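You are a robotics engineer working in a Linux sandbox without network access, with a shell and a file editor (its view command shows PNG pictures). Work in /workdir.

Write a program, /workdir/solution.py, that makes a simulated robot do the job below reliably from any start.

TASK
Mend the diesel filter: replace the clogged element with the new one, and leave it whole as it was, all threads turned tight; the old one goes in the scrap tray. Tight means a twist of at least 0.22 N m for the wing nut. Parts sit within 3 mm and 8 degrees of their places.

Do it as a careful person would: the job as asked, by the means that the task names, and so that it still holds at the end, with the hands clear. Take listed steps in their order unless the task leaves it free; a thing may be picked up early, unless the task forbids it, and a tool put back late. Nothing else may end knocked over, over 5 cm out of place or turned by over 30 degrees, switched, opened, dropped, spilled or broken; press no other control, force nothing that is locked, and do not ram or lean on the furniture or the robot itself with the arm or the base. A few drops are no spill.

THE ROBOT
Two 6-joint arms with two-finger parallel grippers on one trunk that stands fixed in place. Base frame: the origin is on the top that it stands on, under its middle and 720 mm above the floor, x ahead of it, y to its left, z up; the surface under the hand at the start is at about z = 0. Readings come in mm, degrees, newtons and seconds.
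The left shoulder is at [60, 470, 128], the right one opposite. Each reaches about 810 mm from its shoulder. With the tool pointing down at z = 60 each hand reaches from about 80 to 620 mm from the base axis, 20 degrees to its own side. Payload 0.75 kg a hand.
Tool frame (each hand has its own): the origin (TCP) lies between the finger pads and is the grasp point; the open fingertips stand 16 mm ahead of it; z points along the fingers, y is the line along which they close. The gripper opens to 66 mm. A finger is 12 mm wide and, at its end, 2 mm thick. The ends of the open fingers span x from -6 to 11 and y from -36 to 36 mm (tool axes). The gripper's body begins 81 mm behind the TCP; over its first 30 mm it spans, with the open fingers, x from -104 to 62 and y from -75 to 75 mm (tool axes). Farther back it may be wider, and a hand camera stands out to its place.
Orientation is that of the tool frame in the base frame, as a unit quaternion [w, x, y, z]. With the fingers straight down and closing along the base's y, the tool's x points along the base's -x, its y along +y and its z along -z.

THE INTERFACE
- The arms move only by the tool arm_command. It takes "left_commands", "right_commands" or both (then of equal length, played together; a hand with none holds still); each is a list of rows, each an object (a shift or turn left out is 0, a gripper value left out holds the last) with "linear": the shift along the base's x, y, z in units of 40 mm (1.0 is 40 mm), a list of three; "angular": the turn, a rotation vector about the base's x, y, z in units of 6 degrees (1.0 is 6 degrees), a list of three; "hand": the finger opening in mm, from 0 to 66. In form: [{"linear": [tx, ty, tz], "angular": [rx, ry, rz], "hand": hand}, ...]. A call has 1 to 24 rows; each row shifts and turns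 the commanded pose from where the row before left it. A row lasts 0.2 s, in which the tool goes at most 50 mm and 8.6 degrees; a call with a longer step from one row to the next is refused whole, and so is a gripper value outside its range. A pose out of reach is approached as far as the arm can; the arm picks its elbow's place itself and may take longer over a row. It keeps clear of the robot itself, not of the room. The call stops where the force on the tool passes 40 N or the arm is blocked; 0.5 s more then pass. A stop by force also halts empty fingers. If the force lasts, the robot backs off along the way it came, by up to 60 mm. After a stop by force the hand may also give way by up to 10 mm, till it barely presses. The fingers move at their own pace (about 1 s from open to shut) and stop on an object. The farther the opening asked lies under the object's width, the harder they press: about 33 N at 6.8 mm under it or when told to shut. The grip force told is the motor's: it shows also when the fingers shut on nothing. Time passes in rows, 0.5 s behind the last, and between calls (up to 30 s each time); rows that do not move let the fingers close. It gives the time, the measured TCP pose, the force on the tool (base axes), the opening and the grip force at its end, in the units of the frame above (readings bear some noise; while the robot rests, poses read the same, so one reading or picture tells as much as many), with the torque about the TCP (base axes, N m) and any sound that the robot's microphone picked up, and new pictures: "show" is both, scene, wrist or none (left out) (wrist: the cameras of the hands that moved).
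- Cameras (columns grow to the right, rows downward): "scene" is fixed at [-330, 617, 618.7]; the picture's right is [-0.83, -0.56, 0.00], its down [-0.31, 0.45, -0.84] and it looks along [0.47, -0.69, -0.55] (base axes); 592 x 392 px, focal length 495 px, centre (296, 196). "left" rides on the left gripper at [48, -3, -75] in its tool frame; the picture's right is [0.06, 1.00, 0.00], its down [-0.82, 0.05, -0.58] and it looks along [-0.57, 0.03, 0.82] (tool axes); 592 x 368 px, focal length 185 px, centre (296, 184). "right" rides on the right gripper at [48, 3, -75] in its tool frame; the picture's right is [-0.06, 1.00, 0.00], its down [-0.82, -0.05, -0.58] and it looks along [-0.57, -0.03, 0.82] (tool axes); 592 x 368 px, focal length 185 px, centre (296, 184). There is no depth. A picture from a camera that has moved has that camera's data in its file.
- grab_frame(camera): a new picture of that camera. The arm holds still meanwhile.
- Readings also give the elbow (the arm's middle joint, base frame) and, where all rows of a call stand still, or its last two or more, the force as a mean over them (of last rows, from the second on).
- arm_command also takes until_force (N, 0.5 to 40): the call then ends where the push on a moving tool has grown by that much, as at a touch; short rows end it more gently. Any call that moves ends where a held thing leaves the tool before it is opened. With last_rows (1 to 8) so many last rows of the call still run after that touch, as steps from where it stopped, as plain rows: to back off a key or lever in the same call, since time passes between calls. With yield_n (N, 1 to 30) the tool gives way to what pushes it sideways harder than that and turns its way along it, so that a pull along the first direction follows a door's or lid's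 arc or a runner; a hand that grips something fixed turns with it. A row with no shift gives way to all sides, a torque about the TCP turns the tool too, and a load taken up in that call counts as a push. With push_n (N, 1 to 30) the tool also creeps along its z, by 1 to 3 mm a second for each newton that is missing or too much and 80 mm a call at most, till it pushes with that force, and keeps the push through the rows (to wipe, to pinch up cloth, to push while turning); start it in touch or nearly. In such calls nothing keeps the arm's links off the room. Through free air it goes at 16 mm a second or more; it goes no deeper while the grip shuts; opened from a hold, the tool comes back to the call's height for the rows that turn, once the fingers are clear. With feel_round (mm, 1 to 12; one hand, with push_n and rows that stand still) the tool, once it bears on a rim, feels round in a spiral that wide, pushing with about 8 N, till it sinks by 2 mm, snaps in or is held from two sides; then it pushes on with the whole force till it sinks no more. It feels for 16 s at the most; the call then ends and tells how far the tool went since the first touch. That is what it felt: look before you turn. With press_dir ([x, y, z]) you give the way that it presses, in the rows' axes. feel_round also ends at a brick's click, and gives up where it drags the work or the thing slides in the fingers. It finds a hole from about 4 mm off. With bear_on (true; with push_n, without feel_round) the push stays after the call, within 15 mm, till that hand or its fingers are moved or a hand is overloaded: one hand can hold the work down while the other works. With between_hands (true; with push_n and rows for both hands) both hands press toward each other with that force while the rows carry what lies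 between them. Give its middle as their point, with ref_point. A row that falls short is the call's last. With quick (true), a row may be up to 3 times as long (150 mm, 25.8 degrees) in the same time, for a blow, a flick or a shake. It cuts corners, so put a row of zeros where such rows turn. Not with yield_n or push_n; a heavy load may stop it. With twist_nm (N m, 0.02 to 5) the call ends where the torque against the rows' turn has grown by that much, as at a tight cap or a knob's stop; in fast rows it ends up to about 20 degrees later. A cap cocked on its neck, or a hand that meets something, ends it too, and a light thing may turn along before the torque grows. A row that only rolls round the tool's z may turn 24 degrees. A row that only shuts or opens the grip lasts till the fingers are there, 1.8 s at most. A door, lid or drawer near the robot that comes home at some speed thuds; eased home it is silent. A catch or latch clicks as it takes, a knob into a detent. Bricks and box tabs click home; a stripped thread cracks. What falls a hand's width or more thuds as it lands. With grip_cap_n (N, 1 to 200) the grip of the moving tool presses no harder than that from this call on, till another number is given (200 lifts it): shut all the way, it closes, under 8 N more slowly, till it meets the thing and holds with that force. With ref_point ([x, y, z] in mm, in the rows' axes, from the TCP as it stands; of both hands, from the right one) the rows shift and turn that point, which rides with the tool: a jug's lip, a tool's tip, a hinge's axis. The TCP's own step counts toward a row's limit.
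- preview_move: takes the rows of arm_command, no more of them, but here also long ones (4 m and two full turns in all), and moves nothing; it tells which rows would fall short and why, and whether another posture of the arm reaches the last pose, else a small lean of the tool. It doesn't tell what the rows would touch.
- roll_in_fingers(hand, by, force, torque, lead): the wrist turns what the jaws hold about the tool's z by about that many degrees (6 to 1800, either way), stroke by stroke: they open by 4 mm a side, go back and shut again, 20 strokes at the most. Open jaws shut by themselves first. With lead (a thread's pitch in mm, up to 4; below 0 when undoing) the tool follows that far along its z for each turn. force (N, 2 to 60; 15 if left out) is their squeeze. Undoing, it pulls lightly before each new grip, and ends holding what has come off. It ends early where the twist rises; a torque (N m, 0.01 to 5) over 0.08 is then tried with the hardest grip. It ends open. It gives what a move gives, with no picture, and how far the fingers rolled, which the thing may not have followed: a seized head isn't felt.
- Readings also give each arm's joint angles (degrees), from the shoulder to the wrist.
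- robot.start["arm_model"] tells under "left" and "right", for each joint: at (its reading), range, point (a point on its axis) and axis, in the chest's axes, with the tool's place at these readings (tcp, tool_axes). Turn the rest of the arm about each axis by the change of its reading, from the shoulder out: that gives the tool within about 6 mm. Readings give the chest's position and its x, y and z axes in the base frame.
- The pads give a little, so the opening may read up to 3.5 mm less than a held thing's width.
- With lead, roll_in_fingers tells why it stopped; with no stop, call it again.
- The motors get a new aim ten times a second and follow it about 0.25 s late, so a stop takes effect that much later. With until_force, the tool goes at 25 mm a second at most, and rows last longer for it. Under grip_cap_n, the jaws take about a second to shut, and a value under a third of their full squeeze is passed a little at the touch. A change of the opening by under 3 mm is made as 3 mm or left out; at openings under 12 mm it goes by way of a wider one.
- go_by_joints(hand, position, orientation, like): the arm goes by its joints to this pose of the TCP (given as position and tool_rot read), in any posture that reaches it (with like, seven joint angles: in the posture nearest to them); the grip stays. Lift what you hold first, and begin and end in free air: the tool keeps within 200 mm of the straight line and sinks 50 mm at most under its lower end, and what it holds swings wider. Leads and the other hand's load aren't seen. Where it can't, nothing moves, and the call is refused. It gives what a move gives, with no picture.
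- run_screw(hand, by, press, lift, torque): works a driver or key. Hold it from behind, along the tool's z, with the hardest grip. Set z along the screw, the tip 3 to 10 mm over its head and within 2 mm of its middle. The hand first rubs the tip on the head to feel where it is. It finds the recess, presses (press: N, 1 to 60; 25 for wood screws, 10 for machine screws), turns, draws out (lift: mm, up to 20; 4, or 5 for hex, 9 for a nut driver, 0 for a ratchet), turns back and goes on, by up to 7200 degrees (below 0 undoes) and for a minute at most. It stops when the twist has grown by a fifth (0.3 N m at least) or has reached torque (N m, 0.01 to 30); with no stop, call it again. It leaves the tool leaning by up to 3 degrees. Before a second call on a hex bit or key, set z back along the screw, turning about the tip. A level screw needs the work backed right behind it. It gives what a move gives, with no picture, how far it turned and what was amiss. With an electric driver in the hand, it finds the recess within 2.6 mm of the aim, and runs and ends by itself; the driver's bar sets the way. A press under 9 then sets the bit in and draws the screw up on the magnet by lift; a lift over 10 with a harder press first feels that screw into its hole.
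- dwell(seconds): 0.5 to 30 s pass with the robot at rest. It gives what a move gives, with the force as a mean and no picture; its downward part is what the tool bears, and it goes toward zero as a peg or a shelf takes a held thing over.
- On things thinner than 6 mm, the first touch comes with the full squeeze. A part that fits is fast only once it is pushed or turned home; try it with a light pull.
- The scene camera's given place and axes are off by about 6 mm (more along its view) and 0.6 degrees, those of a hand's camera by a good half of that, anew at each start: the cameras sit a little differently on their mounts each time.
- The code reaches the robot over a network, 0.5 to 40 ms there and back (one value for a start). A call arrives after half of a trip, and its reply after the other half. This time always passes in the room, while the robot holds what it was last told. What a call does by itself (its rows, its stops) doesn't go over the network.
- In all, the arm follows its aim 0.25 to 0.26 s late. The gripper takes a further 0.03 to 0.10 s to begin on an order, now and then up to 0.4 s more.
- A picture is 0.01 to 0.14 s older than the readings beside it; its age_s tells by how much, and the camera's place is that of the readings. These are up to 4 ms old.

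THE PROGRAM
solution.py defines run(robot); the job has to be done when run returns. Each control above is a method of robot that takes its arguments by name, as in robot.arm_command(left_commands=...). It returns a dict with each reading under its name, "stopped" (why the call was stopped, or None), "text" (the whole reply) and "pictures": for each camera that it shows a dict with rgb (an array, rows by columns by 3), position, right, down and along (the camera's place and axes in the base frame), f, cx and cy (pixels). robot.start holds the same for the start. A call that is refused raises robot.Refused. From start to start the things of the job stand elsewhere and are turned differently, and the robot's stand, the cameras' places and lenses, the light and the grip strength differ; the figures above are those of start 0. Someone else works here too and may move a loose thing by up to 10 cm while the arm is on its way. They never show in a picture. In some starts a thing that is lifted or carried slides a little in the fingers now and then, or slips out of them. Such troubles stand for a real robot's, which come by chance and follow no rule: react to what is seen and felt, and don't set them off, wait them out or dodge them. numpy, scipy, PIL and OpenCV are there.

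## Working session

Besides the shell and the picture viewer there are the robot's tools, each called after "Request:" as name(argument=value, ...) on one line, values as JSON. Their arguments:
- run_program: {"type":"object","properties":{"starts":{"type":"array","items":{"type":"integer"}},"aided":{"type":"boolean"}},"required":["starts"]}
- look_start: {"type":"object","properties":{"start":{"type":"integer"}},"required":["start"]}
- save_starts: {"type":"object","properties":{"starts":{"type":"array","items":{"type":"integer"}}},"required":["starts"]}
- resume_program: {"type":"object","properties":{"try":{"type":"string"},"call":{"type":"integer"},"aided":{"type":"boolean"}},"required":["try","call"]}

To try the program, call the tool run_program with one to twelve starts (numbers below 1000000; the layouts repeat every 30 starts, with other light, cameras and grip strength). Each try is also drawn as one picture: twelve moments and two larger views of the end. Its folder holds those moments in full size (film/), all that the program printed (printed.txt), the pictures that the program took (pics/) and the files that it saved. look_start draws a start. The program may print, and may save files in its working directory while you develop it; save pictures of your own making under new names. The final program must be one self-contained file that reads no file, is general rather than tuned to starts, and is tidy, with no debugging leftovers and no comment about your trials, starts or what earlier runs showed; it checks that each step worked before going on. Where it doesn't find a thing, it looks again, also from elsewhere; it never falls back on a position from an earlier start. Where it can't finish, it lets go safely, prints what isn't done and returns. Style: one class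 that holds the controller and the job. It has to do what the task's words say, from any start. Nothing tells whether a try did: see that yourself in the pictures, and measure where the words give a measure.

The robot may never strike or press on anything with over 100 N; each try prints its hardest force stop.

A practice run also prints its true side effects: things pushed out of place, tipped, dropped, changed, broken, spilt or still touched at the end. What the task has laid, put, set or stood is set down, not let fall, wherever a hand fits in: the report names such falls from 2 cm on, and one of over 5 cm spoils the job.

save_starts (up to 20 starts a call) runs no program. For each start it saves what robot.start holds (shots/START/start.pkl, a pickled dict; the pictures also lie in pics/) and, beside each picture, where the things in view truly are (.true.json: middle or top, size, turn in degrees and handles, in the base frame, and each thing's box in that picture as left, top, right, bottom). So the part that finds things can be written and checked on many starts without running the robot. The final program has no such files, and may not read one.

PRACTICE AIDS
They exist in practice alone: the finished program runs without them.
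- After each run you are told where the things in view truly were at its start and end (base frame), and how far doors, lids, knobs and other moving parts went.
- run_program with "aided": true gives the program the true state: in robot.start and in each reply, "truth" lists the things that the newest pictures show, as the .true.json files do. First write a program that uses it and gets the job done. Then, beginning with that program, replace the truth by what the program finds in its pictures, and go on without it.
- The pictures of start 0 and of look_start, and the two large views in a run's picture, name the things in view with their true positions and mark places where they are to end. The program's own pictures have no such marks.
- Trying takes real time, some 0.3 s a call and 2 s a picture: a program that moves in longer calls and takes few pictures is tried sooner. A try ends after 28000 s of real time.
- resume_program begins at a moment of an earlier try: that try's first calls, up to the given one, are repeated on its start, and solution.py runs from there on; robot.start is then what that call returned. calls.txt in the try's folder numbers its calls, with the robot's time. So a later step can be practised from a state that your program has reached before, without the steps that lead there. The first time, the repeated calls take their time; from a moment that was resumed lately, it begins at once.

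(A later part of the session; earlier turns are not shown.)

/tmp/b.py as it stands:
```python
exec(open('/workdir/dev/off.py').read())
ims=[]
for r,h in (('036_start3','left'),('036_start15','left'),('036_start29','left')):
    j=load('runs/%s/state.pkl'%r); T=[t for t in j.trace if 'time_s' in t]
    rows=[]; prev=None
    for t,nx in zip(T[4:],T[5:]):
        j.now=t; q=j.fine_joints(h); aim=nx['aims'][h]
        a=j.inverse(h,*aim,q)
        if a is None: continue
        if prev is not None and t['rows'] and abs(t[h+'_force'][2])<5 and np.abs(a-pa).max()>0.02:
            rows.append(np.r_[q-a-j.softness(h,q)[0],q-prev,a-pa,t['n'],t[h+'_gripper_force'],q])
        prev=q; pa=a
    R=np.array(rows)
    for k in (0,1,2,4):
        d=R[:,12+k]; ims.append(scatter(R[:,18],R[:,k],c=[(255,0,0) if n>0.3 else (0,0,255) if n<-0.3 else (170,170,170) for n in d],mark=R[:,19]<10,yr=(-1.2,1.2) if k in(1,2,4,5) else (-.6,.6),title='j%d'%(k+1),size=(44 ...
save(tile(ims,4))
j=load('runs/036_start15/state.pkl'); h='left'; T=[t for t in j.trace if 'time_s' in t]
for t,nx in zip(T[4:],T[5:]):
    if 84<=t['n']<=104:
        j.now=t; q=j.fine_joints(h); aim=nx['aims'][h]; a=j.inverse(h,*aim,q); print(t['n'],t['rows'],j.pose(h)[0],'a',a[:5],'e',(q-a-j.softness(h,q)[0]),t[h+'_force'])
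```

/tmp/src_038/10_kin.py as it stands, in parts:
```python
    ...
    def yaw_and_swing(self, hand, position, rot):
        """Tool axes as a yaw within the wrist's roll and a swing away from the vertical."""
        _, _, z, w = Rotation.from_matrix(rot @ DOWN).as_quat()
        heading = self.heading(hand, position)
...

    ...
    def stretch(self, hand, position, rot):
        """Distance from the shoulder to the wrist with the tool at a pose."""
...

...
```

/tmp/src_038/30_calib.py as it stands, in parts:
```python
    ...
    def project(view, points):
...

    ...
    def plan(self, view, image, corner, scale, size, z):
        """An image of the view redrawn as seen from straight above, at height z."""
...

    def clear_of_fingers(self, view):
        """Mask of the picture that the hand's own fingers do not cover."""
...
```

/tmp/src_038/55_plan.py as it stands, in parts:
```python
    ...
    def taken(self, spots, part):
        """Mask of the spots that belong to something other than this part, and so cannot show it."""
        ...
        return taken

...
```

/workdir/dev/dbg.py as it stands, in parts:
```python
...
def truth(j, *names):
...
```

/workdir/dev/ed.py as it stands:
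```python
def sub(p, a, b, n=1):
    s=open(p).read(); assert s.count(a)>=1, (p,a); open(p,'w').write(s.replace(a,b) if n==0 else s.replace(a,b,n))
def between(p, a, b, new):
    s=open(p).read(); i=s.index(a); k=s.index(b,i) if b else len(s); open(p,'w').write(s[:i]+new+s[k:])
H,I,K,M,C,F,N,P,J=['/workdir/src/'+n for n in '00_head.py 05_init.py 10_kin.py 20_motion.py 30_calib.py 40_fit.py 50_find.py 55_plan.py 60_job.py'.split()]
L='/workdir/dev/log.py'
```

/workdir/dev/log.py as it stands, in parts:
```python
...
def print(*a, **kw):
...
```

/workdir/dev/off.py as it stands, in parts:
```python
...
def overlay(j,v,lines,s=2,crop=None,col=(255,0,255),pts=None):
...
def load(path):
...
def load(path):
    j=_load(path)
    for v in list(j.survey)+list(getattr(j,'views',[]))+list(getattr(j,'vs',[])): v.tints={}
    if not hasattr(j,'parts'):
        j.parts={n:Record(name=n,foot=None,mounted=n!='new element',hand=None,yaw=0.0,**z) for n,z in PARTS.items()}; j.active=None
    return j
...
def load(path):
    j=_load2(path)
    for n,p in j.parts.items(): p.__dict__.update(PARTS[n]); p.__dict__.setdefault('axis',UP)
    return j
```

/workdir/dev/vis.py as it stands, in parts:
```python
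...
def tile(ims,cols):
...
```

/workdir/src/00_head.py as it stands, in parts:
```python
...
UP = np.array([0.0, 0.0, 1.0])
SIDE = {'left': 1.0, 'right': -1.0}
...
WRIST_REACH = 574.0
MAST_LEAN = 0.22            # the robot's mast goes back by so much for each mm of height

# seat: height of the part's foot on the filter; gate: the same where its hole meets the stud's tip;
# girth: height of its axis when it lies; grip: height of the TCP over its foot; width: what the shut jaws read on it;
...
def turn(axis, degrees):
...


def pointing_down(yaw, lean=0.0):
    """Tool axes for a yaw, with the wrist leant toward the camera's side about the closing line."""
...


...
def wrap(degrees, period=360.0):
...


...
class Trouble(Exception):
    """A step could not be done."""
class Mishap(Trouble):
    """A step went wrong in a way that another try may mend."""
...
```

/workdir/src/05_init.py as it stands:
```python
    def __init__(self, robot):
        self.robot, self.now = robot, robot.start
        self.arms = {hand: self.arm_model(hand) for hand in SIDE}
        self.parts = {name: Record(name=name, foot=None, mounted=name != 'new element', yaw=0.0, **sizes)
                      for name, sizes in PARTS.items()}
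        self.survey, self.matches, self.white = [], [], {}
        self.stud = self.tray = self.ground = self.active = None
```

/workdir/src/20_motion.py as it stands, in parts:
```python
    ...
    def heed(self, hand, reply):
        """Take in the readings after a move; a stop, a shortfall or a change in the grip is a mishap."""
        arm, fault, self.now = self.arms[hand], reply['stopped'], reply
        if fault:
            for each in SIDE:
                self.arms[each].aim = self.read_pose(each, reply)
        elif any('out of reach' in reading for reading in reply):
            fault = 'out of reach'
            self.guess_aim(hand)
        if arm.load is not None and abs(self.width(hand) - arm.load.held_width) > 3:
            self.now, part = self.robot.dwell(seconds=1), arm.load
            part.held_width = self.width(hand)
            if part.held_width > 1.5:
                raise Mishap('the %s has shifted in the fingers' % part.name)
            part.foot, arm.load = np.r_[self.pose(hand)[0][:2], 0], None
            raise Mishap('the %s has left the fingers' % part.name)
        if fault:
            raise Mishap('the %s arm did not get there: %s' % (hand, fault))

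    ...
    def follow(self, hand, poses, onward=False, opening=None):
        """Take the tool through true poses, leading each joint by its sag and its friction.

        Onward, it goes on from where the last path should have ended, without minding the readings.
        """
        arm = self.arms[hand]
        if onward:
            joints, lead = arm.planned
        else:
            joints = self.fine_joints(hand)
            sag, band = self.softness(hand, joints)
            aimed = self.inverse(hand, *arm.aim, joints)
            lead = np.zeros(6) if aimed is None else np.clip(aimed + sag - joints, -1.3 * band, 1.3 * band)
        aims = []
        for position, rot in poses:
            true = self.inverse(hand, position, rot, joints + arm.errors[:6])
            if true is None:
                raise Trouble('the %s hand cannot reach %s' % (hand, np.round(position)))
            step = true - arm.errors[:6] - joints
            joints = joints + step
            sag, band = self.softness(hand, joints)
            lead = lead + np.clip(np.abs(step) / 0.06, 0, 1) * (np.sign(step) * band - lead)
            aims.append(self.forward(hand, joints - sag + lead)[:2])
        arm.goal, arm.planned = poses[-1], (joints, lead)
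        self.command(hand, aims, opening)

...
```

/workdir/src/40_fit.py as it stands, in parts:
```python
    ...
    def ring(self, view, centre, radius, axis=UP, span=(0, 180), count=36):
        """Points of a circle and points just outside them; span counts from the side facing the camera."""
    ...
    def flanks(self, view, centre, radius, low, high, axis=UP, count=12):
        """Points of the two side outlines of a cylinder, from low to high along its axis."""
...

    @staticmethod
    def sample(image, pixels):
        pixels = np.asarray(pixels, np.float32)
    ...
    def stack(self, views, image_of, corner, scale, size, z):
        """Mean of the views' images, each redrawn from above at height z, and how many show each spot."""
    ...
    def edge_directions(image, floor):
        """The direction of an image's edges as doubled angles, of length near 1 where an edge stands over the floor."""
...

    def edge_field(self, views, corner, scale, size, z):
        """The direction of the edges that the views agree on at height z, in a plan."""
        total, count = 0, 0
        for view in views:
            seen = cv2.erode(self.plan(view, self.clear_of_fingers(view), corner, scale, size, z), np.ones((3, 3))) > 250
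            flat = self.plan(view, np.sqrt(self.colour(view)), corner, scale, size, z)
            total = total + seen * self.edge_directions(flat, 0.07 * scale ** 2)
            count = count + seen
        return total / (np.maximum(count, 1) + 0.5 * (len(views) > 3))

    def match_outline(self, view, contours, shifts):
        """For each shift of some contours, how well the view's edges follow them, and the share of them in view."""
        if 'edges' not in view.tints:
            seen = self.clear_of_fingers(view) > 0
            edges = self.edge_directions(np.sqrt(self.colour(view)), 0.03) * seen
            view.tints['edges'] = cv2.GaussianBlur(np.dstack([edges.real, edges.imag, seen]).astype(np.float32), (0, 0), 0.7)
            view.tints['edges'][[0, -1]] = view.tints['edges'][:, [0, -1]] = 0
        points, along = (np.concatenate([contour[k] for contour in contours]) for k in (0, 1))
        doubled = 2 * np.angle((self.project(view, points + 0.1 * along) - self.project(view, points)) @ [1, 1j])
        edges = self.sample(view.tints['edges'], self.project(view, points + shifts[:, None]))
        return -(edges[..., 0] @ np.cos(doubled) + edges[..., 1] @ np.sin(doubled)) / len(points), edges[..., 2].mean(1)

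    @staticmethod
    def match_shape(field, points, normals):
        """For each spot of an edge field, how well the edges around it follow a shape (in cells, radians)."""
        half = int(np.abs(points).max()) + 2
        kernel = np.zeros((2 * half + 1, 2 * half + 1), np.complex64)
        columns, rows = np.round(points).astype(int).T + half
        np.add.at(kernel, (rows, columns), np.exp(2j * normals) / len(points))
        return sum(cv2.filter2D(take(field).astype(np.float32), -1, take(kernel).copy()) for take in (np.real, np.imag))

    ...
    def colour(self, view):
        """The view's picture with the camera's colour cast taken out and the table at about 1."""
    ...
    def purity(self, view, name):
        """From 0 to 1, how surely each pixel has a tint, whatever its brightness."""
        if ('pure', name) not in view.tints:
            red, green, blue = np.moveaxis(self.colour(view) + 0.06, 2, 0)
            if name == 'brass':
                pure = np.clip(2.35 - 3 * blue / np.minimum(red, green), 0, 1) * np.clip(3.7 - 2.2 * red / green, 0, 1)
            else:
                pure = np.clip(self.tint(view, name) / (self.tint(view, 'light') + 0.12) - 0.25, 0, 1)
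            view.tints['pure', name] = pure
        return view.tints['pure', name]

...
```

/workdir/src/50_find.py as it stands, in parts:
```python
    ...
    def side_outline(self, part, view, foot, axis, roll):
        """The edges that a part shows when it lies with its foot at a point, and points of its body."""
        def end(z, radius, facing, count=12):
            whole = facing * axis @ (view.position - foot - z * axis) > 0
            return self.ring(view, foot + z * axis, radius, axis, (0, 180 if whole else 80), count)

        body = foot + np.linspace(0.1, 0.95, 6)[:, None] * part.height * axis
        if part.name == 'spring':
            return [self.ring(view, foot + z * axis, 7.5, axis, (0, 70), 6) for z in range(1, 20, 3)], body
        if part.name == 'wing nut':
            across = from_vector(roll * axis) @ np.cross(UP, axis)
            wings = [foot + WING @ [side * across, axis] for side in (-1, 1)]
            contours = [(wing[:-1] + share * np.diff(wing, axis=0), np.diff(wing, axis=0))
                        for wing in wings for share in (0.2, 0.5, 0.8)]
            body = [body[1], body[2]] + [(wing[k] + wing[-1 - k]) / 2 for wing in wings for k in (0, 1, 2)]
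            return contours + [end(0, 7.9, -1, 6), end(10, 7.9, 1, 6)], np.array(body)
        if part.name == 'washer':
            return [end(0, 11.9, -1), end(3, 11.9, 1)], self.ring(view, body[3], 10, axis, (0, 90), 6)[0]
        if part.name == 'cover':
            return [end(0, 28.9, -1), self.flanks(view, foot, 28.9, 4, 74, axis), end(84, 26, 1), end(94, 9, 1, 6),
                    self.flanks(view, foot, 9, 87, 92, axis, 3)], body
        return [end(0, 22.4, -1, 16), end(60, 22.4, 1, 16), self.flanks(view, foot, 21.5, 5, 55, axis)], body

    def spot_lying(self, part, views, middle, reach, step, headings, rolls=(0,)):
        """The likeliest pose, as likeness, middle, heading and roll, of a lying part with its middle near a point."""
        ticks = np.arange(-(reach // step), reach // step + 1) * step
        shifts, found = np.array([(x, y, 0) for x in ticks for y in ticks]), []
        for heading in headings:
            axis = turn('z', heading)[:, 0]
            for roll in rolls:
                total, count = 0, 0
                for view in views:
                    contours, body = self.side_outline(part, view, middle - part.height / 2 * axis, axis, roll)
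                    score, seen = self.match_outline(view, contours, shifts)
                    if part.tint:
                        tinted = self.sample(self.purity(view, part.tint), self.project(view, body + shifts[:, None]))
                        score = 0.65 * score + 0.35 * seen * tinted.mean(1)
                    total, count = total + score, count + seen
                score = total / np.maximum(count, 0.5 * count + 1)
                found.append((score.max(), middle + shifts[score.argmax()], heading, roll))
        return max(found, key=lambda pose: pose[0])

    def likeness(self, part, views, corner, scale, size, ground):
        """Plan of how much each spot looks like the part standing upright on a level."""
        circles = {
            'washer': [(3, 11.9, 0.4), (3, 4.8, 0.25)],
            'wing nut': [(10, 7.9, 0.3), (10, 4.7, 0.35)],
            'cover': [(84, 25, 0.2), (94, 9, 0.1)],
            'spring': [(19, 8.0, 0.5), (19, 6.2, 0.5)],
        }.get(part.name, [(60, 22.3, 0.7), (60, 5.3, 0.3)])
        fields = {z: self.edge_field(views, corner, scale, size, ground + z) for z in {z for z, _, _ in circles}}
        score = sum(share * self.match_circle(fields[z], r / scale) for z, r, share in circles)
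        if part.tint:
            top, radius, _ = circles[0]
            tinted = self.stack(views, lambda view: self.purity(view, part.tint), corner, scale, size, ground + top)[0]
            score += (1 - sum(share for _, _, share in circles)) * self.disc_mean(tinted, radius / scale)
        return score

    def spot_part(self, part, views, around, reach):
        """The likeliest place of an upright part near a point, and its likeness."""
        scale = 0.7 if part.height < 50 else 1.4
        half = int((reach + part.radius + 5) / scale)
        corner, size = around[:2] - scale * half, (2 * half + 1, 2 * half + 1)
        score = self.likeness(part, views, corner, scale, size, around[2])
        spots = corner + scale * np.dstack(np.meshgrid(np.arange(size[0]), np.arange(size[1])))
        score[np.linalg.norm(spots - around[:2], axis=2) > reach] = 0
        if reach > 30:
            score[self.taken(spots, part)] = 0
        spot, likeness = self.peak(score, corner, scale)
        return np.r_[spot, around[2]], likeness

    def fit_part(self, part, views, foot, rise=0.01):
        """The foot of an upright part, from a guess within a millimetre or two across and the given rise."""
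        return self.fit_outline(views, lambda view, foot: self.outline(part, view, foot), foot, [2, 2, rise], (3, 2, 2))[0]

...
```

View /tmp/m.png

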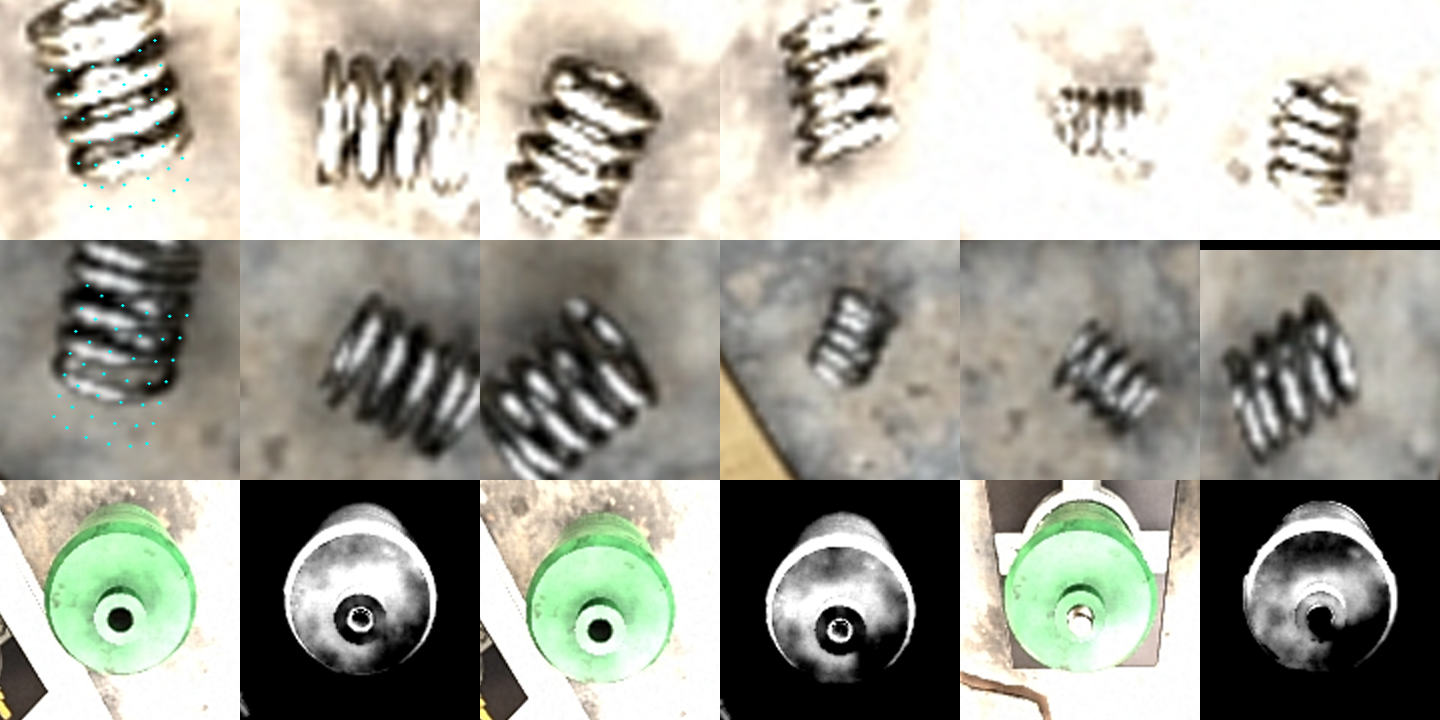

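```bash
cd /workdir; cat > /tmp/a.py <<'E'
exec(open('/workdir/dev/off.py').read())
rows=[]
for s in (46,72):
    j=load('runs/040_start%d/state.pkl'%s); d=[d for d in j.drops if d.name=='spring'][0]; p=j.parts['spring']; c=np.array(d.truth['centre'],float)
    print(c,[v.truth['filter spring']['centre'] for v in d.far+d.near])
    r=j.spot_lying(p,d.near,np.r_[c[:2],8],20,1.2,range(0,180,10)); print(r)
    row=[]
    for v in d.near+d.far:
        if 'edges' not in v.tints: j.spot_lying(p,[v],c,1,1,[0])
        e=v.tints['edges']; vv=Record(**v.__dict__); vv.rgb=cv2.cvtColor(np.uint8(np.dstack([(np.degrees(np.arctan2(e[...,1],e[...,0]))%360)/2,0*e[...,0]+255,255*np.hypot(e[...,0],e[...,1])])),cv2.COLOR_HSV2RGB)
        row.append(overlay(j,vv,[],s=4,crop=(r[1],25)))
    rows.append(np.hstack(row))
cv2.imwrite('/tmp/m.png',np.vstack(rows)[...,::-1])
E
python3 /tmp/a.py
```

```text
[216. -56.   8.] [[216.0, -56.0, 8.0], [216.0, -56.0, 8.0], [216.0, -56.0, 8.0], [216.0, -56.0, 8.0], [216.0, -56.0, 8.0], [216.0, -56.0, 8.0]]
(np.float64(0.32267780296968746), array([216. , -54.8,   8. ]), 150, 0)
[ 126. -154.    8.] [[126.0, -154.0, 8.0], [126.0, -154.0, 8.0], [126.0, -154.0, 8.0], [126.0, -154.0, 8.0], [126.0, -154.0, 8.0], [126.0, -154.0, 8.0]]
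(np.float64(0.34302801716001907), array([ 139.2, -170.8,    8. ]), 100, 0)
```

View /tmp/m.png

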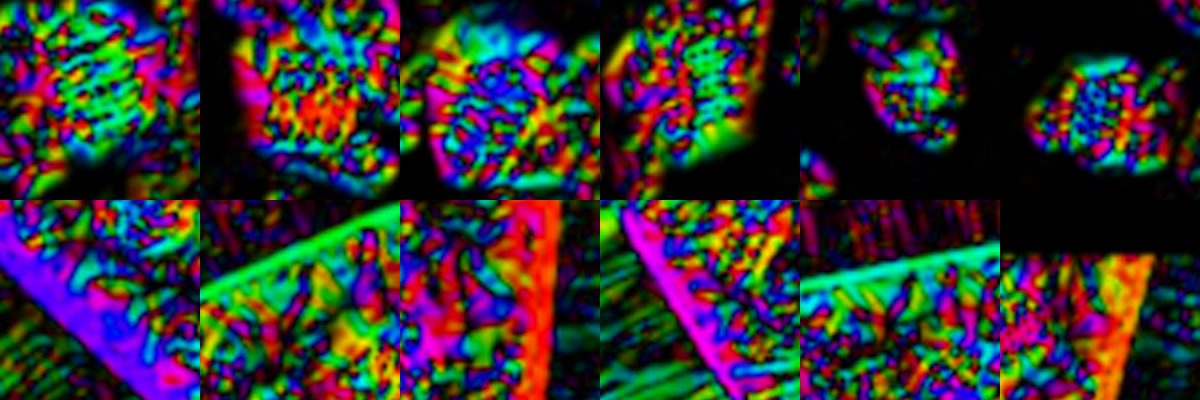

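```bash
cd /workdir; cat > /tmp/a.py <<'E'
exec(open('/workdir/dev/off.py').read())
cases=[]
for s in (46,72,64,61):
    j=load('runs/040_start%d/state.pkl'%s)
    if s in (46,72):
        d=[d for d in j.drops if d.name=='spring'][0]; cases.append((j,d.far,d.at,np.array(d.truth['centre']),d.near))
    for d in j.drops:
        t=[v.truth['filter spring'] for v in d.far if 'filter spring' in v.truth]
        if d.name!='spring' and t and 10<t[0]['tilt']<170 and np.linalg.norm(np.array(t[0]['centre'][:2])-d.at[:2])<110: cases.append((j,d.far,d.at,np.array(t[0]['centre']),None))
print(len(cases))
def field(j,v,floor,hp,post):
    seen=j.clear_of_fingers(v)>0; im=np.sqrt(j.colour(v)).mean(2)
    if hp: im=im-cv2.GaussianBlur(im,(0,0),hp)
    sl=cv2.Sobel(im,-1,1,0)+1j*cv2.Sobel(im,-1,0,1); B=lambda a:cv2.GaussianBlur(np.float32(a),(0,0),post)
    den=B(np.abs(sl)**2)+floor
    v.tints['edges']=np.dstack([B((sl**2).real)/den*seen,B((sl**2).imag)/den*seen,seen]).astype(np.float32); v.tints['edges'][[0,-1]]=v.tints['edges'][:,[0,-1]]=0
for floor,hp,post,neg in ((0.1,0,1,1),(0.03,1.5,1,1),(0.1,1.5,1,1),(0.03,1,1,1),(0.03,1.5,1,0),(0.01,1,1,1)):
    def so(part,view,foot,axis,roll,j=None):
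        c=[J.ring(view,foot+z*axis,7,axis,(0,60),6) for z in (1,4,7,10,13,16,18)]
        if neg: c+=[J.flanks(view,foot,r,1,18,axis,6) for r in (9,12)]
        return c,None
    print(floor,hp,post,neg,end=': ')
    for J,far,at,c,near in cases:
        J.side_outline=so; p=J.parts['spring']
        for v in far+(near or []): field(J,v,floor,hp,post)
        res=[J.spot_lying(p,far,np.r_[at[:2]+[x,y],10],24,3,range(0,180,22)) for x in range(-120,121,48) for y in range(-120,121,48) if np.hypot(x,y)<150]
        good=max([r[0] for r in res if np.linalg.norm(r[1][:2]-c[:2])<15]+[0]); bad=sorted([r[0] for r in res if np.linalg.norm(r[1][:2]-c[:2])>25])[::-1]
        print('%.2f/%.2f#%d'%(good,bad[0],sum(b>good for b in bad)),end=' ')
        if near: r=J.spot_lying(p,near,np.r_[c[:2],8],12,1.2,range(0,180,10)); print('(%.2f'%r[0],(r[1]-c)[:2],r[2],end=') ')
    print()
E
python3 /tmp/a.py
```

```text
3
0.1 0 1 1: 0.26/0.32#2 (0.40 [-1.2  2.4] 150) 0.00/0.43#32 (0.39 [-2.4  6. ] 140) 0.34/0.36#2 
0.03 1.5 1 1: 0.31/0.36#1 (0.41 [-2.4  2.4] 150) 0.26/0.44#7 (0.42 [-2.4  6. ] 140) 0.39/0.37#0 
0.1 1.5 1 1: 0.28/0.31#1 (0.37 [-3.6  3.6] 150) 0.22/0.39#5 (0.39 [-2.4  6. ] 140) 0.36/0.33#0 
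0.03 1 1 1: 0.31/0.33#1 (0.39 [-3.6  3.6] 150) 0.27/0.40#4 (0.41 [-1.2  4.8] 140) 0.38/0.37#0 
0.03 1.5 1 0: 0.42/0.59#15 (0.58 [-2.4  2.4] 150) 0.00/0.65#32 (0.60 [-2.4  6. ] 140) 0.46/0.70#14 
0.01 1 1 1: 0.34/0.37#1 (0.42 [-3.6  3.6] 150) 0.30/0.43#4 (0.43 [-1.2  4.8] 140) 0.40/0.39#0 
```

```bash
cd /workdir; python3 - <<'E'
s=open('/tmp/a.py').read()
s=s[:s.index('for floor,hp')]+'''
ims=[]
for floor,hp,post,neg in ((0.03,1.5,1,1),(0.03,1.5,1,2),(0.03,1.5,1,3),(0.1,1.5,1,3)):
    def so(part,view,foot,axis,roll,j=None):
        c=[J.ring(view,foot+z*axis,7,axis,(0,60),6) for z in (1,4,7,10,13,16,18)]
        c+=[J.flanks(view,foot,r,1,18,axis,6) for r in ((9,12) if neg<3 else (8.5,11,14))]
        if neg>1:
            for z in (-6,25): q=J.ring(view,foot+z*axis,7,axis,(0,60),6); c.append((q[0],np.tile(axis,(12,1))))
        return c,None
    print(floor,hp,post,neg,end=': ')
    for J,far,at,c,near in cases:
        J.side_outline=so; p=J.parts['spring']
        for v in far+(near or []): field(J,v,floor,hp,post)
        res=[J.spot_lying(p,far,np.r_[at[:2]+[x,y],10],24,2.4,range(0,180,15)) for x in range(-120,121,48) for y in range(-120,121,48) if np.hypot(x,y)<150]
        good=max([r[0] for r in res if np.linalg.norm(r[1][:2]-c[:2])<15]+[0]); bad=sorted([r for r in res if np.linalg.norm(r[1][:2]-c[:2])>25],key=lambda r:-r[0])
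        print('%.2f/%.2f#%d'%(good,bad[0][0],sum(b[0]>good for b in bad)),end=' ')
        if near: r=J.spot_lying(p,near,np.r_[c[:2],8],12,1.2,range(0,180,10)); print('(%.2f'%r[0],(r[1]-c)[:2],r[2],end=') ')
        if neg==3 and floor==0.03:
            ims.append(np.hstack([overlay(J,v,[],s=3,crop=(b[1],20)) for b in bad[:3] for v in far]))
    print()
cv2.imwrite('/tmp/m.png',np.vstack(ims)[...,::-1])
'''
open('/tmp/b.py','w').write(s)
E
python3 /tmp/b.py
```

```text
3
0.03 1.5 1 1: 0.32/0.36#1 (0.41 [-2.4  2.4] 150) 0.27/0.44#6 (0.42 [-2.4  6. ] 140) 0.38/0.38#0 
0.03 1.5 1 2: Traceback (most recent call last):
  File "/tmp/b.py", line 30, in <module>
    res=[J.spot_lying(p,far,np.r_[at[:2]+[x,y],10],24,2.4,range(0,180,15)) for x in range(-120,121,48) for y in range(-120,121,48) if np.hypot(x,y)<150]
         ~~~~~~~~~~~~^^^^^^^^^^^^^^^^^^^^^^^^^^^^^^^^^^^^^^^^^^^^^^^^^^^^^
  File "src", line 741, in spot_lying
  File "src", line 622, in match_outline
ValueError: operands could not be broadcast together with shapes (78,3) (90,3) 
```

```bash
cd /workdir; sed -i 's/np.tile(axis,(12,1))/np.tile(axis,(6,1))/' /tmp/b.py; python3 /tmp/b.py
```

```text
3
0.03 1.5 1 1: 0.32/0.36#1 (0.41 [-2.4  2.4] 150) 0.27/0.44#6 (0.42 [-2.4  6. ] 140) 0.38/0.38#0 
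0.03 1.5 1 2: 0.26/0.31#2 (0.34 [-3.6  3.6] 150) 0.22/0.43#7 (0.35 [-1.2  4.8] 140) 0.29/0.28#0 
0.03 1.5 1 3: 0.23/0.30#4 (0.30 [-3.6  3.6] 150) 0.20/0.44#6 (0.31 [-1.2  4.8] 140) 0.28/0.28#1 
0.1 1.5 1 3: 0.21/0.26#1 (0.27 [-3.6  3.6] 150) 0.18/0.38#5 (0.28 [-1.2  4.8] 140) 0.25/0.24#0 
```

View /tmp/m.png

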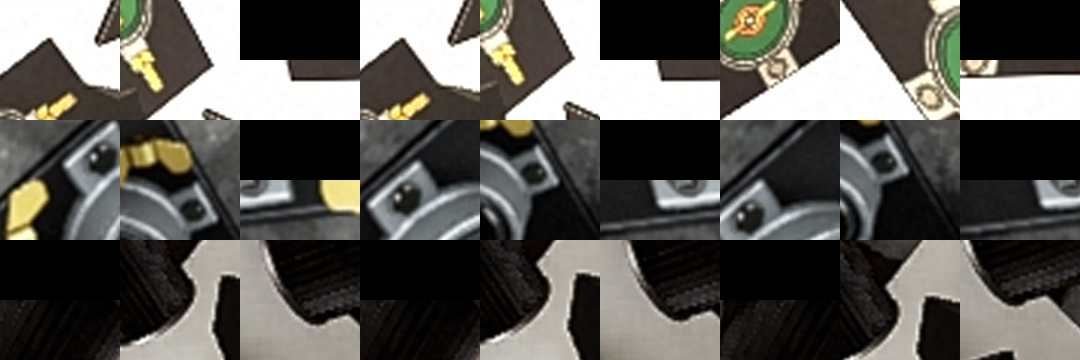

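```bash
cd /workdir; cat > /tmp/e.py <<'E'
exec(open('/workdir/dev/ed.py').read())
between(F,"    @staticmethod\n    def edge_directions(","    @staticmethod\n    def match_shape",'''    def edge_field(self, views, corner, scale, size, z):
        """The direction of the edges that the views agree on at height z, as doubled angles in a plan."""
        total, count = 0, 0
        for view in views:
            seen = cv2.erode(self.plan(view, self.clear_of_fingers(view), corner, scale, size, z), np.ones((3, 3))) > 250
            flat = cv2.GaussianBlur(self.plan(view, np.sqrt(self.colour(view)), corner, scale, size, z), (0, 0), 0.7)
            slope = cv2.Sobel(flat, -1, 1, 0) + 1j * cv2.Sobel(flat, -1, 0, 1)
            total = total + seen * (slope ** 2).sum(2) / ((np.abs(slope) ** 2).sum(2) + 0.07 * scale ** 2)
            count = count + seen
        return total / (np.maximum(count, 1) + 0.5 * (len(views) > 3))

    def fine_edges(self, view):
        """The direction of a picture's sharp edges, as cosine and sine of the doubled angle, and where it is clear."""
        if 'edges' not in view.tints:
            image, seen = np.sqrt(self.colour(view)), np.pad(self.clear_of_fingers(view)[1:-1, 1:-1] > 0, 1)
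            image -= cv2.GaussianBlur(image, (0, 0), 1.5)
            across, down = cv2.Sobel(image, -1, 1, 0), cv2.Sobel(image, -1, 0, 1)
            cosine, sine, energy = (cv2.GaussianBlur(term.mean(2), (0, 0), 1)
                                    for term in (across ** 2 - down ** 2, 2 * across * down, across ** 2 + down ** 2))
            view.tints['edges'] = np.dstack([cosine / (energy + FLOOR), sine / (energy + FLOOR), seen]) * seen[..., None]
        return view.tints['edges']

    def match_outline(self, view, contours, shifts):
        """For each shift of some contours, how well the view's edges follow them, and the share of them in view."""
        points, along = (np.concatenate([contour[k] for contour in contours]) for k in (0, 1))
        doubled = 2 * np.angle((self.project(view, points + 0.1 * along) - self.project(view, points)) @ [1, 1j])
        edges = self.sample(self.fine_edges(view), self.project(view, points + shifts[:, None]))
        return -(edges[..., 0] @ np.cos(doubled) + edges[..., 1] @ np.sin(doubled)) / len(points), edges[..., 2].mean(1)

''')
sub(N,"""            return [self.ring(view, foot + z * axis, 7.5, axis, (0, 70), 6) for z in range(1, 20, 3)], body""",
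"""            return ([self.ring(view, foot + z * axis, 7, axis, (0, 60), 6) for z in np.linspace(1, 18, 7)]
                    + [self.flanks(view, foot, radius, 1, 18, axis, 6) for radius in (9, 12)]), body""")
sub(F,"""            else:
                pure = np.clip(self.tint""","""            elif name == 'green':
                pure = np.clip(np.minimum(green - red, 2 * (green - blue)) * 18 / (red + green + blue + 0.2) - 0.5, 0, 1)
            else:
                pure = np.clip(self.tint""")
E
python3 /tmp/e.py; cat > /tmp/a.py <<'E'
exec(open('/workdir/dev/off.py').read())
FLOOR=float(sys.argv[1])
for s in (46,61,64,72):
    j=load('runs/040_start%d/state.pkl'%s)
    for d in j.drops:
        p=j.parts[d.name]; c=np.array(d.truth['centre'],float); t0=time.time(); res=[]
        lying=10<d.truth['tilt']<170
        if not lying: continue
        for x in range(-120,121,48):
            for y in range(-120,121,48):
                if np.hypot(x,y)<150: res.append(j.spot_lying(p,d.far,np.r_[d.at[:2]+[x,y],p.girth+3],24,2.4 if p.height<50 else 3,range(0,360 if p.name in('cover','wing nut') else 180,15)))
        res.sort(key=lambda r:-r[0]); t1=time.time()-t0
        good=[r for r in res if np.linalg.norm(r[1][:2]-c[:2])<15]; bad=[r for r in res if np.linalg.norm(r[1][:2]-c[:2])>p.height+10]
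        near=max((j.spot_lying(p,d.near,np.r_[c[:2],p.girth+l],10,1.2,range(0,360,10),(-17,0,17) if p.name=='wing nut' else (0,)) for l in (0,5,10)),key=lambda r:r[0])
        print(s,'%-6s t%3d | far %.2f/%.2f'%(d.name[:6],d.truth['tilt'],good[0][0] if good else 0,bad[0][0]),'| near %.2f'%near[0],near[1]-c,near[2:])
E
python3 /tmp/a.py 0.03 > /tmp/o1 & python3 /tmp/a.py 0.005 | cut -d'|' -f2- > /tmp/o2; wait; paste /tmp/o1 /tmp/o2 | sed -E 's/ +/ /g'
```

```text
46 wing n t 63 | far 0.00/0.27 | near 0.50 [ 0. -2.4 2. ] (150, 17)	 far 0.19/0.28 | near 0.52 [ 0. -2.4 2. ] (150, 17)
46 wing n t 90 | far 0.53/0.27 | near 0.59 [ 1.2 -3.6 0. ] (80, 17)	 far 0.56/0.29 | near 0.63 [ 1.2 -3.6 0. ] (80, 17)
46 spring t 90 | far 0.32/0.34 | near 0.42 [-3.6 3.6 0. ] (150, 0)	 far 0.35/0.38 | near 0.44 [-3.6 2.4 0. ] (150, 0)
46 new el t 90 | far 0.51/0.32 | near 0.54 [-1.2 -2.4 0. ] (160, 0)	 far 0.57/0.38 | near 0.60 [ 0. -2.4 0. ] (160, 0)
46 cover t 90 | far 0.59/0.20 | near 0.70 [ 0. -4.8 0. ] (340, 0)	 far 0.64/0.23 | near 0.76 [ 0. -4.8 0. ] (340, 0)
61 wing n t 90 | far 0.55/0.23 | near 0.64 [3.6 3.6 0. ] (260, -17)	 far 0.57/0.26 | near 0.67 [3.6 3.6 0. ] (260, -17)
61 wing n t140 | far 0.49/0.22 | near 0.38 [2.4 2.4 2. ] (330, 17)	 far 0.51/0.24 | near 0.41 [2.4 2.4 2. ] (330, 17)
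61 wing n t 90 | far 0.58/0.24 | near 0.67 [4.8 2.4 0. ] (100, 17)	 far 0.60/0.26 | near 0.69 [4.8 2.4 0. ] (100, 17)
61 old el t 90 | far 0.49/0.25 | near 0.66 [6. 0. 0.] (50, 0)	 far 0.53/0.27 | near 0.70 [6. 0. 0.] (50, 0)
61 new el t 90 | far 0.52/0.31 | near 0.62 [1.2 3.6 0. ] (280, 0)	 far 0.59/0.34 | near 0.72 [2.4 3.6 0. ] (280, 0)
61 cover t 90 | far 0.65/0.29 | near 0.74 [2.4 2.4 0. ] (80, 0)	 far 0.69/0.30 | near 0.78 [2.4 2.4 0. ] (80, 0)
64 old el t 90 | far 0.52/0.42 | near 0.56 [-3.6 2.4 0. ] (290, 0)	 far 0.57/0.45 | near 0.61 [-3.6 1.2 0. ] (290, 0)
64 new el t 90 | far 0.48/0.25 | near 0.64 [-3.6 3.6 0. ] (350, 0)	 far 0.53/0.29 | near 0.69 [-3.6 3.6 0. ] (350, 0)
64 cover t 78 | far 0.56/0.27 | near 0.60 [-7.2 2.4 -3. ] (330, 0)	 far 0.61/0.30 | near 0.65 [-7.2 2.4 -8. ] (330, 0)
72 wing n t 90 | far 0.44/0.27 | near 0.51 [ 0. 4.8 -2. ] (100, -17)	 far 0.46/0.29 | near 0.53 [ 0. 4.8 -2. ] (100, -17)
72 spring t 90 | far 0.28/0.46 | near 0.42 [-2.4 6. 0. ] (320, 0)	 far 0.30/0.49 | near 0.44 [-1.2 4.8 0. ] (140, 0)
72 old el t 81 | far 0.52/0.34 | near 0.50 [ 0. 4.8 -4. ] (140, 0)	 far 0.60/0.37 | near 0.58 [-2.4 6. 1. ] (320, 0)
72 new el t 89 | far 0.55/0.22 | near 0.55 [ 1.2 4.8 -3. ] (110, 0)	 far 0.64/0.29 | near 0.63 [ 2.4 4.8 -3. ] (110, 0)
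72 cover t 90 | far 0.58/0.18 | near 0.61 [-3.6 4.8 0. ] (300, 0)	 far 0.65/0.20 | near 0.68 [-3.6 4.8 0. ] (300, 0)
```

```bash
cd /workdir; cat > /tmp/e.py <<'E'
exec(open('/workdir/dev/ed.py').read())
between(H,"# seat: height","WING =",'''# Each part, with heights counted from its foot:
#   seat, gate     height of the foot on the filter, and where the part's hole meets the stud's tip
#   girth          height of its axis when it lies
#   hold, grip     height of the point that the pads take, and of the TCP in an upright grip
#   width          what the shut jaws read on it
#   stands, lies   the least likeness at which pictures are taken to show it so
FIGURES = 'seat gate height radius girth hold grip width opening tint stands lies'.split()
PARTS = {
    'wing nut': (137, 143, 21, 23, 8, 17, 22.5, 43.0, 58, 'brass', 0.5, 0.36),
    'washer': (134, 143, 3, 12, 12, 1.5, 16, 22.2, 40, 'copper', 0.5, 0.36),
    'cover': (40, 62, 94, 29, 29, 62, 70, 56.6, 66, 'green', 0.6, 0.48),
    'spring': (100, 143, 19, 8, 8, 11, 21, 15.8, 34, None, 0.35, 0.33),
    'old element': (40, 143, 60, 23, 22, 44, 51, 42.5, 62, None, 0.42, 0.44),
    'new element': (40, 143, 60, 23, 22, 44, 51, 42.0, 62, None, 0.42, 0.44),
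}
''')
sub(H,"MAST_LEAN","LEANS = (-36, -18, 0, 22, 44)  # the first and the last are the most that a hand can lean just over the table\nMAST_LEAN")
sub(F,"FLOOR","0.015",0)
sub(I,'''        self.parts = {name: Record(name=name, foot=None, mounted=name != 'new element', yaw=0.0, **sizes)
                      for name, sizes in PARTS.items()}
        self.survey, self.matches, self.white = [], [], {}''','''        self.parts = {name: Record(name=name, foot=None, axis=UP, yaw=0.0, mounted=name != 'new element', fell=False,
                                   **dict(zip(FIGURES, figures))) for name, figures in PARTS.items()}
        self.survey, self.matches, self.white, self.tried = [], [], {}, []''')
sub(M,"part.foot, arm.load = np.r_[self.pose(hand)[0][:2], 0], None","part.foot, part.fell, arm.load = np.r_[self.pose(hand)[0][:2], 0], True, None")
sub(M,"raise Trouble('the %s hand cannot reach","raise Mishap('the %s hand cannot reach")
s=open(K).read()
s+='''
    def strain(self, hand, position, yaw, lean):
        """How far beyond its ease the arm has to go to lean the tool at a place; 0 if not at all."""
        arm, heading = self.arms[hand], self.heading(hand, position)
        strain = max(0, self.stretch(hand, position, pointing_down(yaw, lean)) - WRIST_REACH)
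        strain += max(0, abs(wrap(yaw - heading)) - 160)
        if strain or abs(lean) <= 10:
            return strain
        joints = np.array([SIDE[hand] * -wrap(heading), 0, 90, 0, 90, 0]) * [-SIDE[hand], 1, 1, 1, 1, 1]
        return strain
'''
# finding
sub(N,"'cover': [(84, 25, 0.2), (94, 9, 0.1)],","'cover': [(84, 26, 0.3), (94, 9, 0.15), (94, 4.5, 0.1)],")
sub(N,'''        if reach > 30:
            score[self.taken(spots, part)] = 0
''','')
between(N,"    def spot_lying(","    def likeness(","")
sub(N,"    def fit_part(",'''    def spot_lying(self, part, views, around, reach):
        """The likeliest pose of a part that lies near a point, with its middle at that height."""
        step, spacing = (1.2, 6) if reach < 20 else (2.6, 15)
        ticks = np.arange(-(reach // step), reach // step + 1) * step
        shifts, found = np.array([(x, y, 0) for x in ticks for y in ticks]), []
        for heading in range(0, 360 if part.name in ('wing nut', 'cover') else 180, spacing):
            axis = turn('z', heading)[:, 0]
            for roll in (-17, 0, 17) if part.name == 'wing nut' and reach < 20 else (0,):
                foot, total, count = around - part.height / 2 * axis, 0, 0
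                for view in views:
                    contours, body = self.side_outline(part, view, foot, axis, roll)
                    score, seen = self.match_outline(view, contours, shifts)
                    if part.tint:
                        tinted = self.sample(self.purity(view, part.tint), self.project(view, body + shifts[:, None]))
                        score = 0.65 * score + 0.35 * seen * tinted.mean(1)
                    total, count = total + score, count + seen
                score = total / np.maximum(count, 0.5 * count + min(1, len(views) / 2))
                found.append(Record(odds=score.max() / part.lies, foot=foot + shifts[score.argmax()], axis=axis))
        return max(found, key=lambda pose: pose.odds)

    def spot_pose(self, part, views, around, reach, levels):
        """The likeliest pose of a part that stands or lies near a point; from odds of 1 on, the views show it so."""
        found = []
        for level in levels:
            foot, likeness = self.spot_part(part, views, np.r_[around[:2], level], 1.2 * reach)
            found.append(Record(odds=likeness / part.stands, foot=foot, axis=UP, middle=foot[:2], level=level))
            pose = self.spot_lying(part, views, np.r_[around[:2], level + part.girth], reach)
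            found.append(Record(middle=(pose.foot + part.height / 2 * pose.axis)[:2], level=level, **vars(pose)))
        return max(found, key=lambda pose: pose.odds)

    def spot_slide(self, view, part):
        """The swing and the shift, in the tool's frame, by which a held part has most likely slid."""
        shifts, found = np.array([(x, 0, z) for x in np.arange(-12, 12.1, 0.8) for z in range(-4, 25)]), []
        for angle in range(-44, 45, 2):
            rot = view.tool_rot @ turn('y', angle)
            outline = self.outline(part, view, view.tcp + rot @ part.held_foot, rot @ part.held_axis)
            score = self.match_outline(view, [contour for _, contour in outline], shifts @ view.tool_rot.T)[0]
            score -= 0.002 * abs(angle) + 0.004 * np.linalg.norm(shifts, axis=1)
            found.append((score.max(), angle, shifts[score.argmax()]))
        return max(found, key=lambda slide: slide[0])[1:]

    def fit_part(''')
E
python3 /tmp/e.py; python3 - <<'E'
s=open('/workdir/dev/off.py').read()
s=s.replace("p.__dict__.update(PARTS[n]); p.__dict__.setdefault('axis',UP)","p.__dict__.update(zip(FIGURES,PARTS[n])); p.__dict__.setdefault('axis',UP)").replace("yaw=0.0,**z)","yaw=0.0)")
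open('/workdir/dev/off.py','w').write(s)
E
cat > /tmp/a.py <<'E'
exec(open('/workdir/dev/off.py').read())
import collections
runs=['038_start10','038_start29','038_start46','038_start56','039_start56','040_start46','040_start61','040_start64','040_start72']
R=collections.defaultdict(list)
for run in runs[int(sys.argv[1])::2]:
    j=load('runs/%s/state.pkl'%run)
    for i,v in enumerate(j.views):
        if v.load and j.parts[v.load[0]].height>50:
            p=j.parts[v.load[0]]; p.held_foot,p.held_axis=v.load[1:]; a,sh=j.spot_slide(v,p)
            if abs(a)>2 or np.abs(sh).max()>2.5: print(run,i,p.name,a,sh,v.stack[-1][:9])
        if not v.load and v.stack and v.stack[-1].startswith(('set_down','fetch','inspect')):
            names=[n for n in j.parts if any(n in t for t in v.stack)]
            if names: p=j.parts[names[0]]
            else: continue
            f=np.r_[v.stud,p.seat] if v.stack[-1].startswith('inspect') else v.feet[p.name][0]
            up=j.spot_part(p,[v],f,8)[1]/p.stands; ly=j.spot_lying(p,[v],f+p.girth*UP,8).odds
            R[p.name].append((up,ly))
        v.tints={}
    for d in getattr(j,'drops',[]):
        p=j.parts[d.name]; c=np.array(d.truth['centre'],float)
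        if 10<d.truth['tilt']<170:
            for v in d.near: R[p.name+' LYING'].append((j.spot_part(p,[v],c*[1,1,0],8)[1]/p.stands,j.spot_lying(p,[v],c,10).odds))
for k in sorted(R): a=np.array(R[k]); print('%-18s n%2d up %.2f..%.2f lying %.2f..%.2f diff %.2f..%.2f'%(k,len(a),a[:,0].min(),a[:,0].max(),a[:,1].min(),a[:,1].max(),(a[:,0]-a[:,1]).min(),(a[:,0]-a[:,1]).max()))
E
python3 /tmp/a.py 0 > /tmp/o1 2>&1 & python3 /tmp/a.py 1 > /tmp/o2 2>&1; wait; cat /tmp/o1 /tmp/o2; python3 - <<'E'
exec(open('/workdir/dev/off.py').read())
j=load('/workdir/runs/038_start10/state.pkl')
for h in SIDE:
    a=j.arms[h]; print(h,a.at,a.axes,a.points,a.tcp, j.heading(h,a.tcp), j.yaw_and_swing(h,a.tcp,a.rot))
E
```

```text
038_start46 51 cover 0 [-4.  0.  2.] find_tip(
Traceback (most recent call last):
  File "/tmp/a.py", line 10, in <module>
    if abs(a)>2 or np.abs(sh).max()>2.5: print(run,i,p.name,a,sh,v.stack[-1][:9])
                                                                 ~~~~~~~^^^^
IndexError: list index out of range
038_start29 40 old element 0 [-0.8  0.   3. ] find_tray
038_start29 45 new element 22 [4. 0. 9.] find_tip(
038_start29 46 new element 24 [ 2.4  0.  12. ] look_roun
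038_start29 47 new element 26 [ 2.4  0.  12. ] look_roun
038_start29 48 new element 26 [ 1.6  0.  13. ] look_roun
038_start29 49 new element 26 [ 2.4  0.  13. ] find_tip(
038_start29 50 new element 26 [ 2.4  0.  13. ] look_roun
038_start29 51 new element 24 [ 4.8  0.  11. ] look_roun
038_start29 52 new element 24 [ 4.  0. 11.] look_roun
038_start29 53 new element 24 [ 4.8  0.  10. ] find_tip(
038_start29 54 new element 24 [ 4.8  0.  11. ] look_roun
038_start29 55 new element 26 [ 4.  0. 12.] look_roun
038_start29 56 new element 24 [ 4.  0. 10.] look_roun
038_start29 57 new element 24 [ 4.8  0.  11. ] set_down(
cover              n 8 up 1.26..1.41 lying 0.93..1.07 diff 0.22..0.47
cover LYING        n 6 up 0.56..0.83 lying 1.25..1.53 diff -0.92..-0.46
new element        n 5 up 1.52..2.01 lying 0.57..0.97 diff 0.80..1.26
new element LYING  n 6 up 0.39..0.69 lying 1.29..1.59 diff -1.07..-0.64
old element        n 2 up 1.57..1.62 lying 0.69..0.75 diff 0.87..0.88
old element LYING  n 3 up 0.48..0.67 lying 1.15..1.64 diff -1.16..-0.48
spring             n 8 up 1.80..2.31 lying 0.79..1.23 diff 0.80..1.28
spring LYING       n 3 up 0.76..1.24 lying 1.22..1.41 diff -0.65..0.03
washer             n 8 up 0.58..1.84 lying 0.75..1.64 diff -0.17..0.27
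wing nut           n 7 up 0.19..1.63 lying 0.21..0.86 diff -0.03..0.77
wing nut LYING     n 6 up 0.63..1.13 lying 1.38..2.00 diff -1.12..-0.48
left [ 61.92  29.99  38.3    0.04 112.73  61.65] [[ 0.    0.   -1.  ]
 [ 0.88  0.47  0.  ]
 [ 0.88  0.47  0.  ]
 [-0.44  0.82 -0.37]
 [ 0.88  0.47 -0.  ]
 [ 0.01 -0.02  1.  ]] [[ 60.  470.   80.1]
 [ 60.  470.  128.1]
 [154.9 292.2 358.2]
 [242.3 128.3 432.2]
 [286.1  46.3 469.2]
 [285.1  47.9 364.5]] [284.4  49.4 269.5] -61.919029199618386 (np.float64(-0.2377818861174248), array([ 0.87,  0.47, -0.  ]))
right [38.86  0.53 80.99  0.02 99.2  38.66] [[ 0.    0.    1.  ]
 [-0.63  0.78  0.  ]
 [-0.63  0.78  0.  ]
 [ 0.77  0.62  0.15]
 [-0.63  0.78  0.  ]
 [-0.01 -0.01 -1.  ]] [[  60.  -470.    80.1]
 [  60.  -470.   128.1]
 [ 108.5 -430.9  427.6]
 [ 262.6 -306.8  457.1]
 [ 339.6 -244.8  471.9]
 [ 338.5 -245.5  367.1]] [ 337.7 -246.3  272.1] 38.85302676669618 (np.float64(0.15182823836513393), array([-0.42,  0.52, -0.  ]))
```

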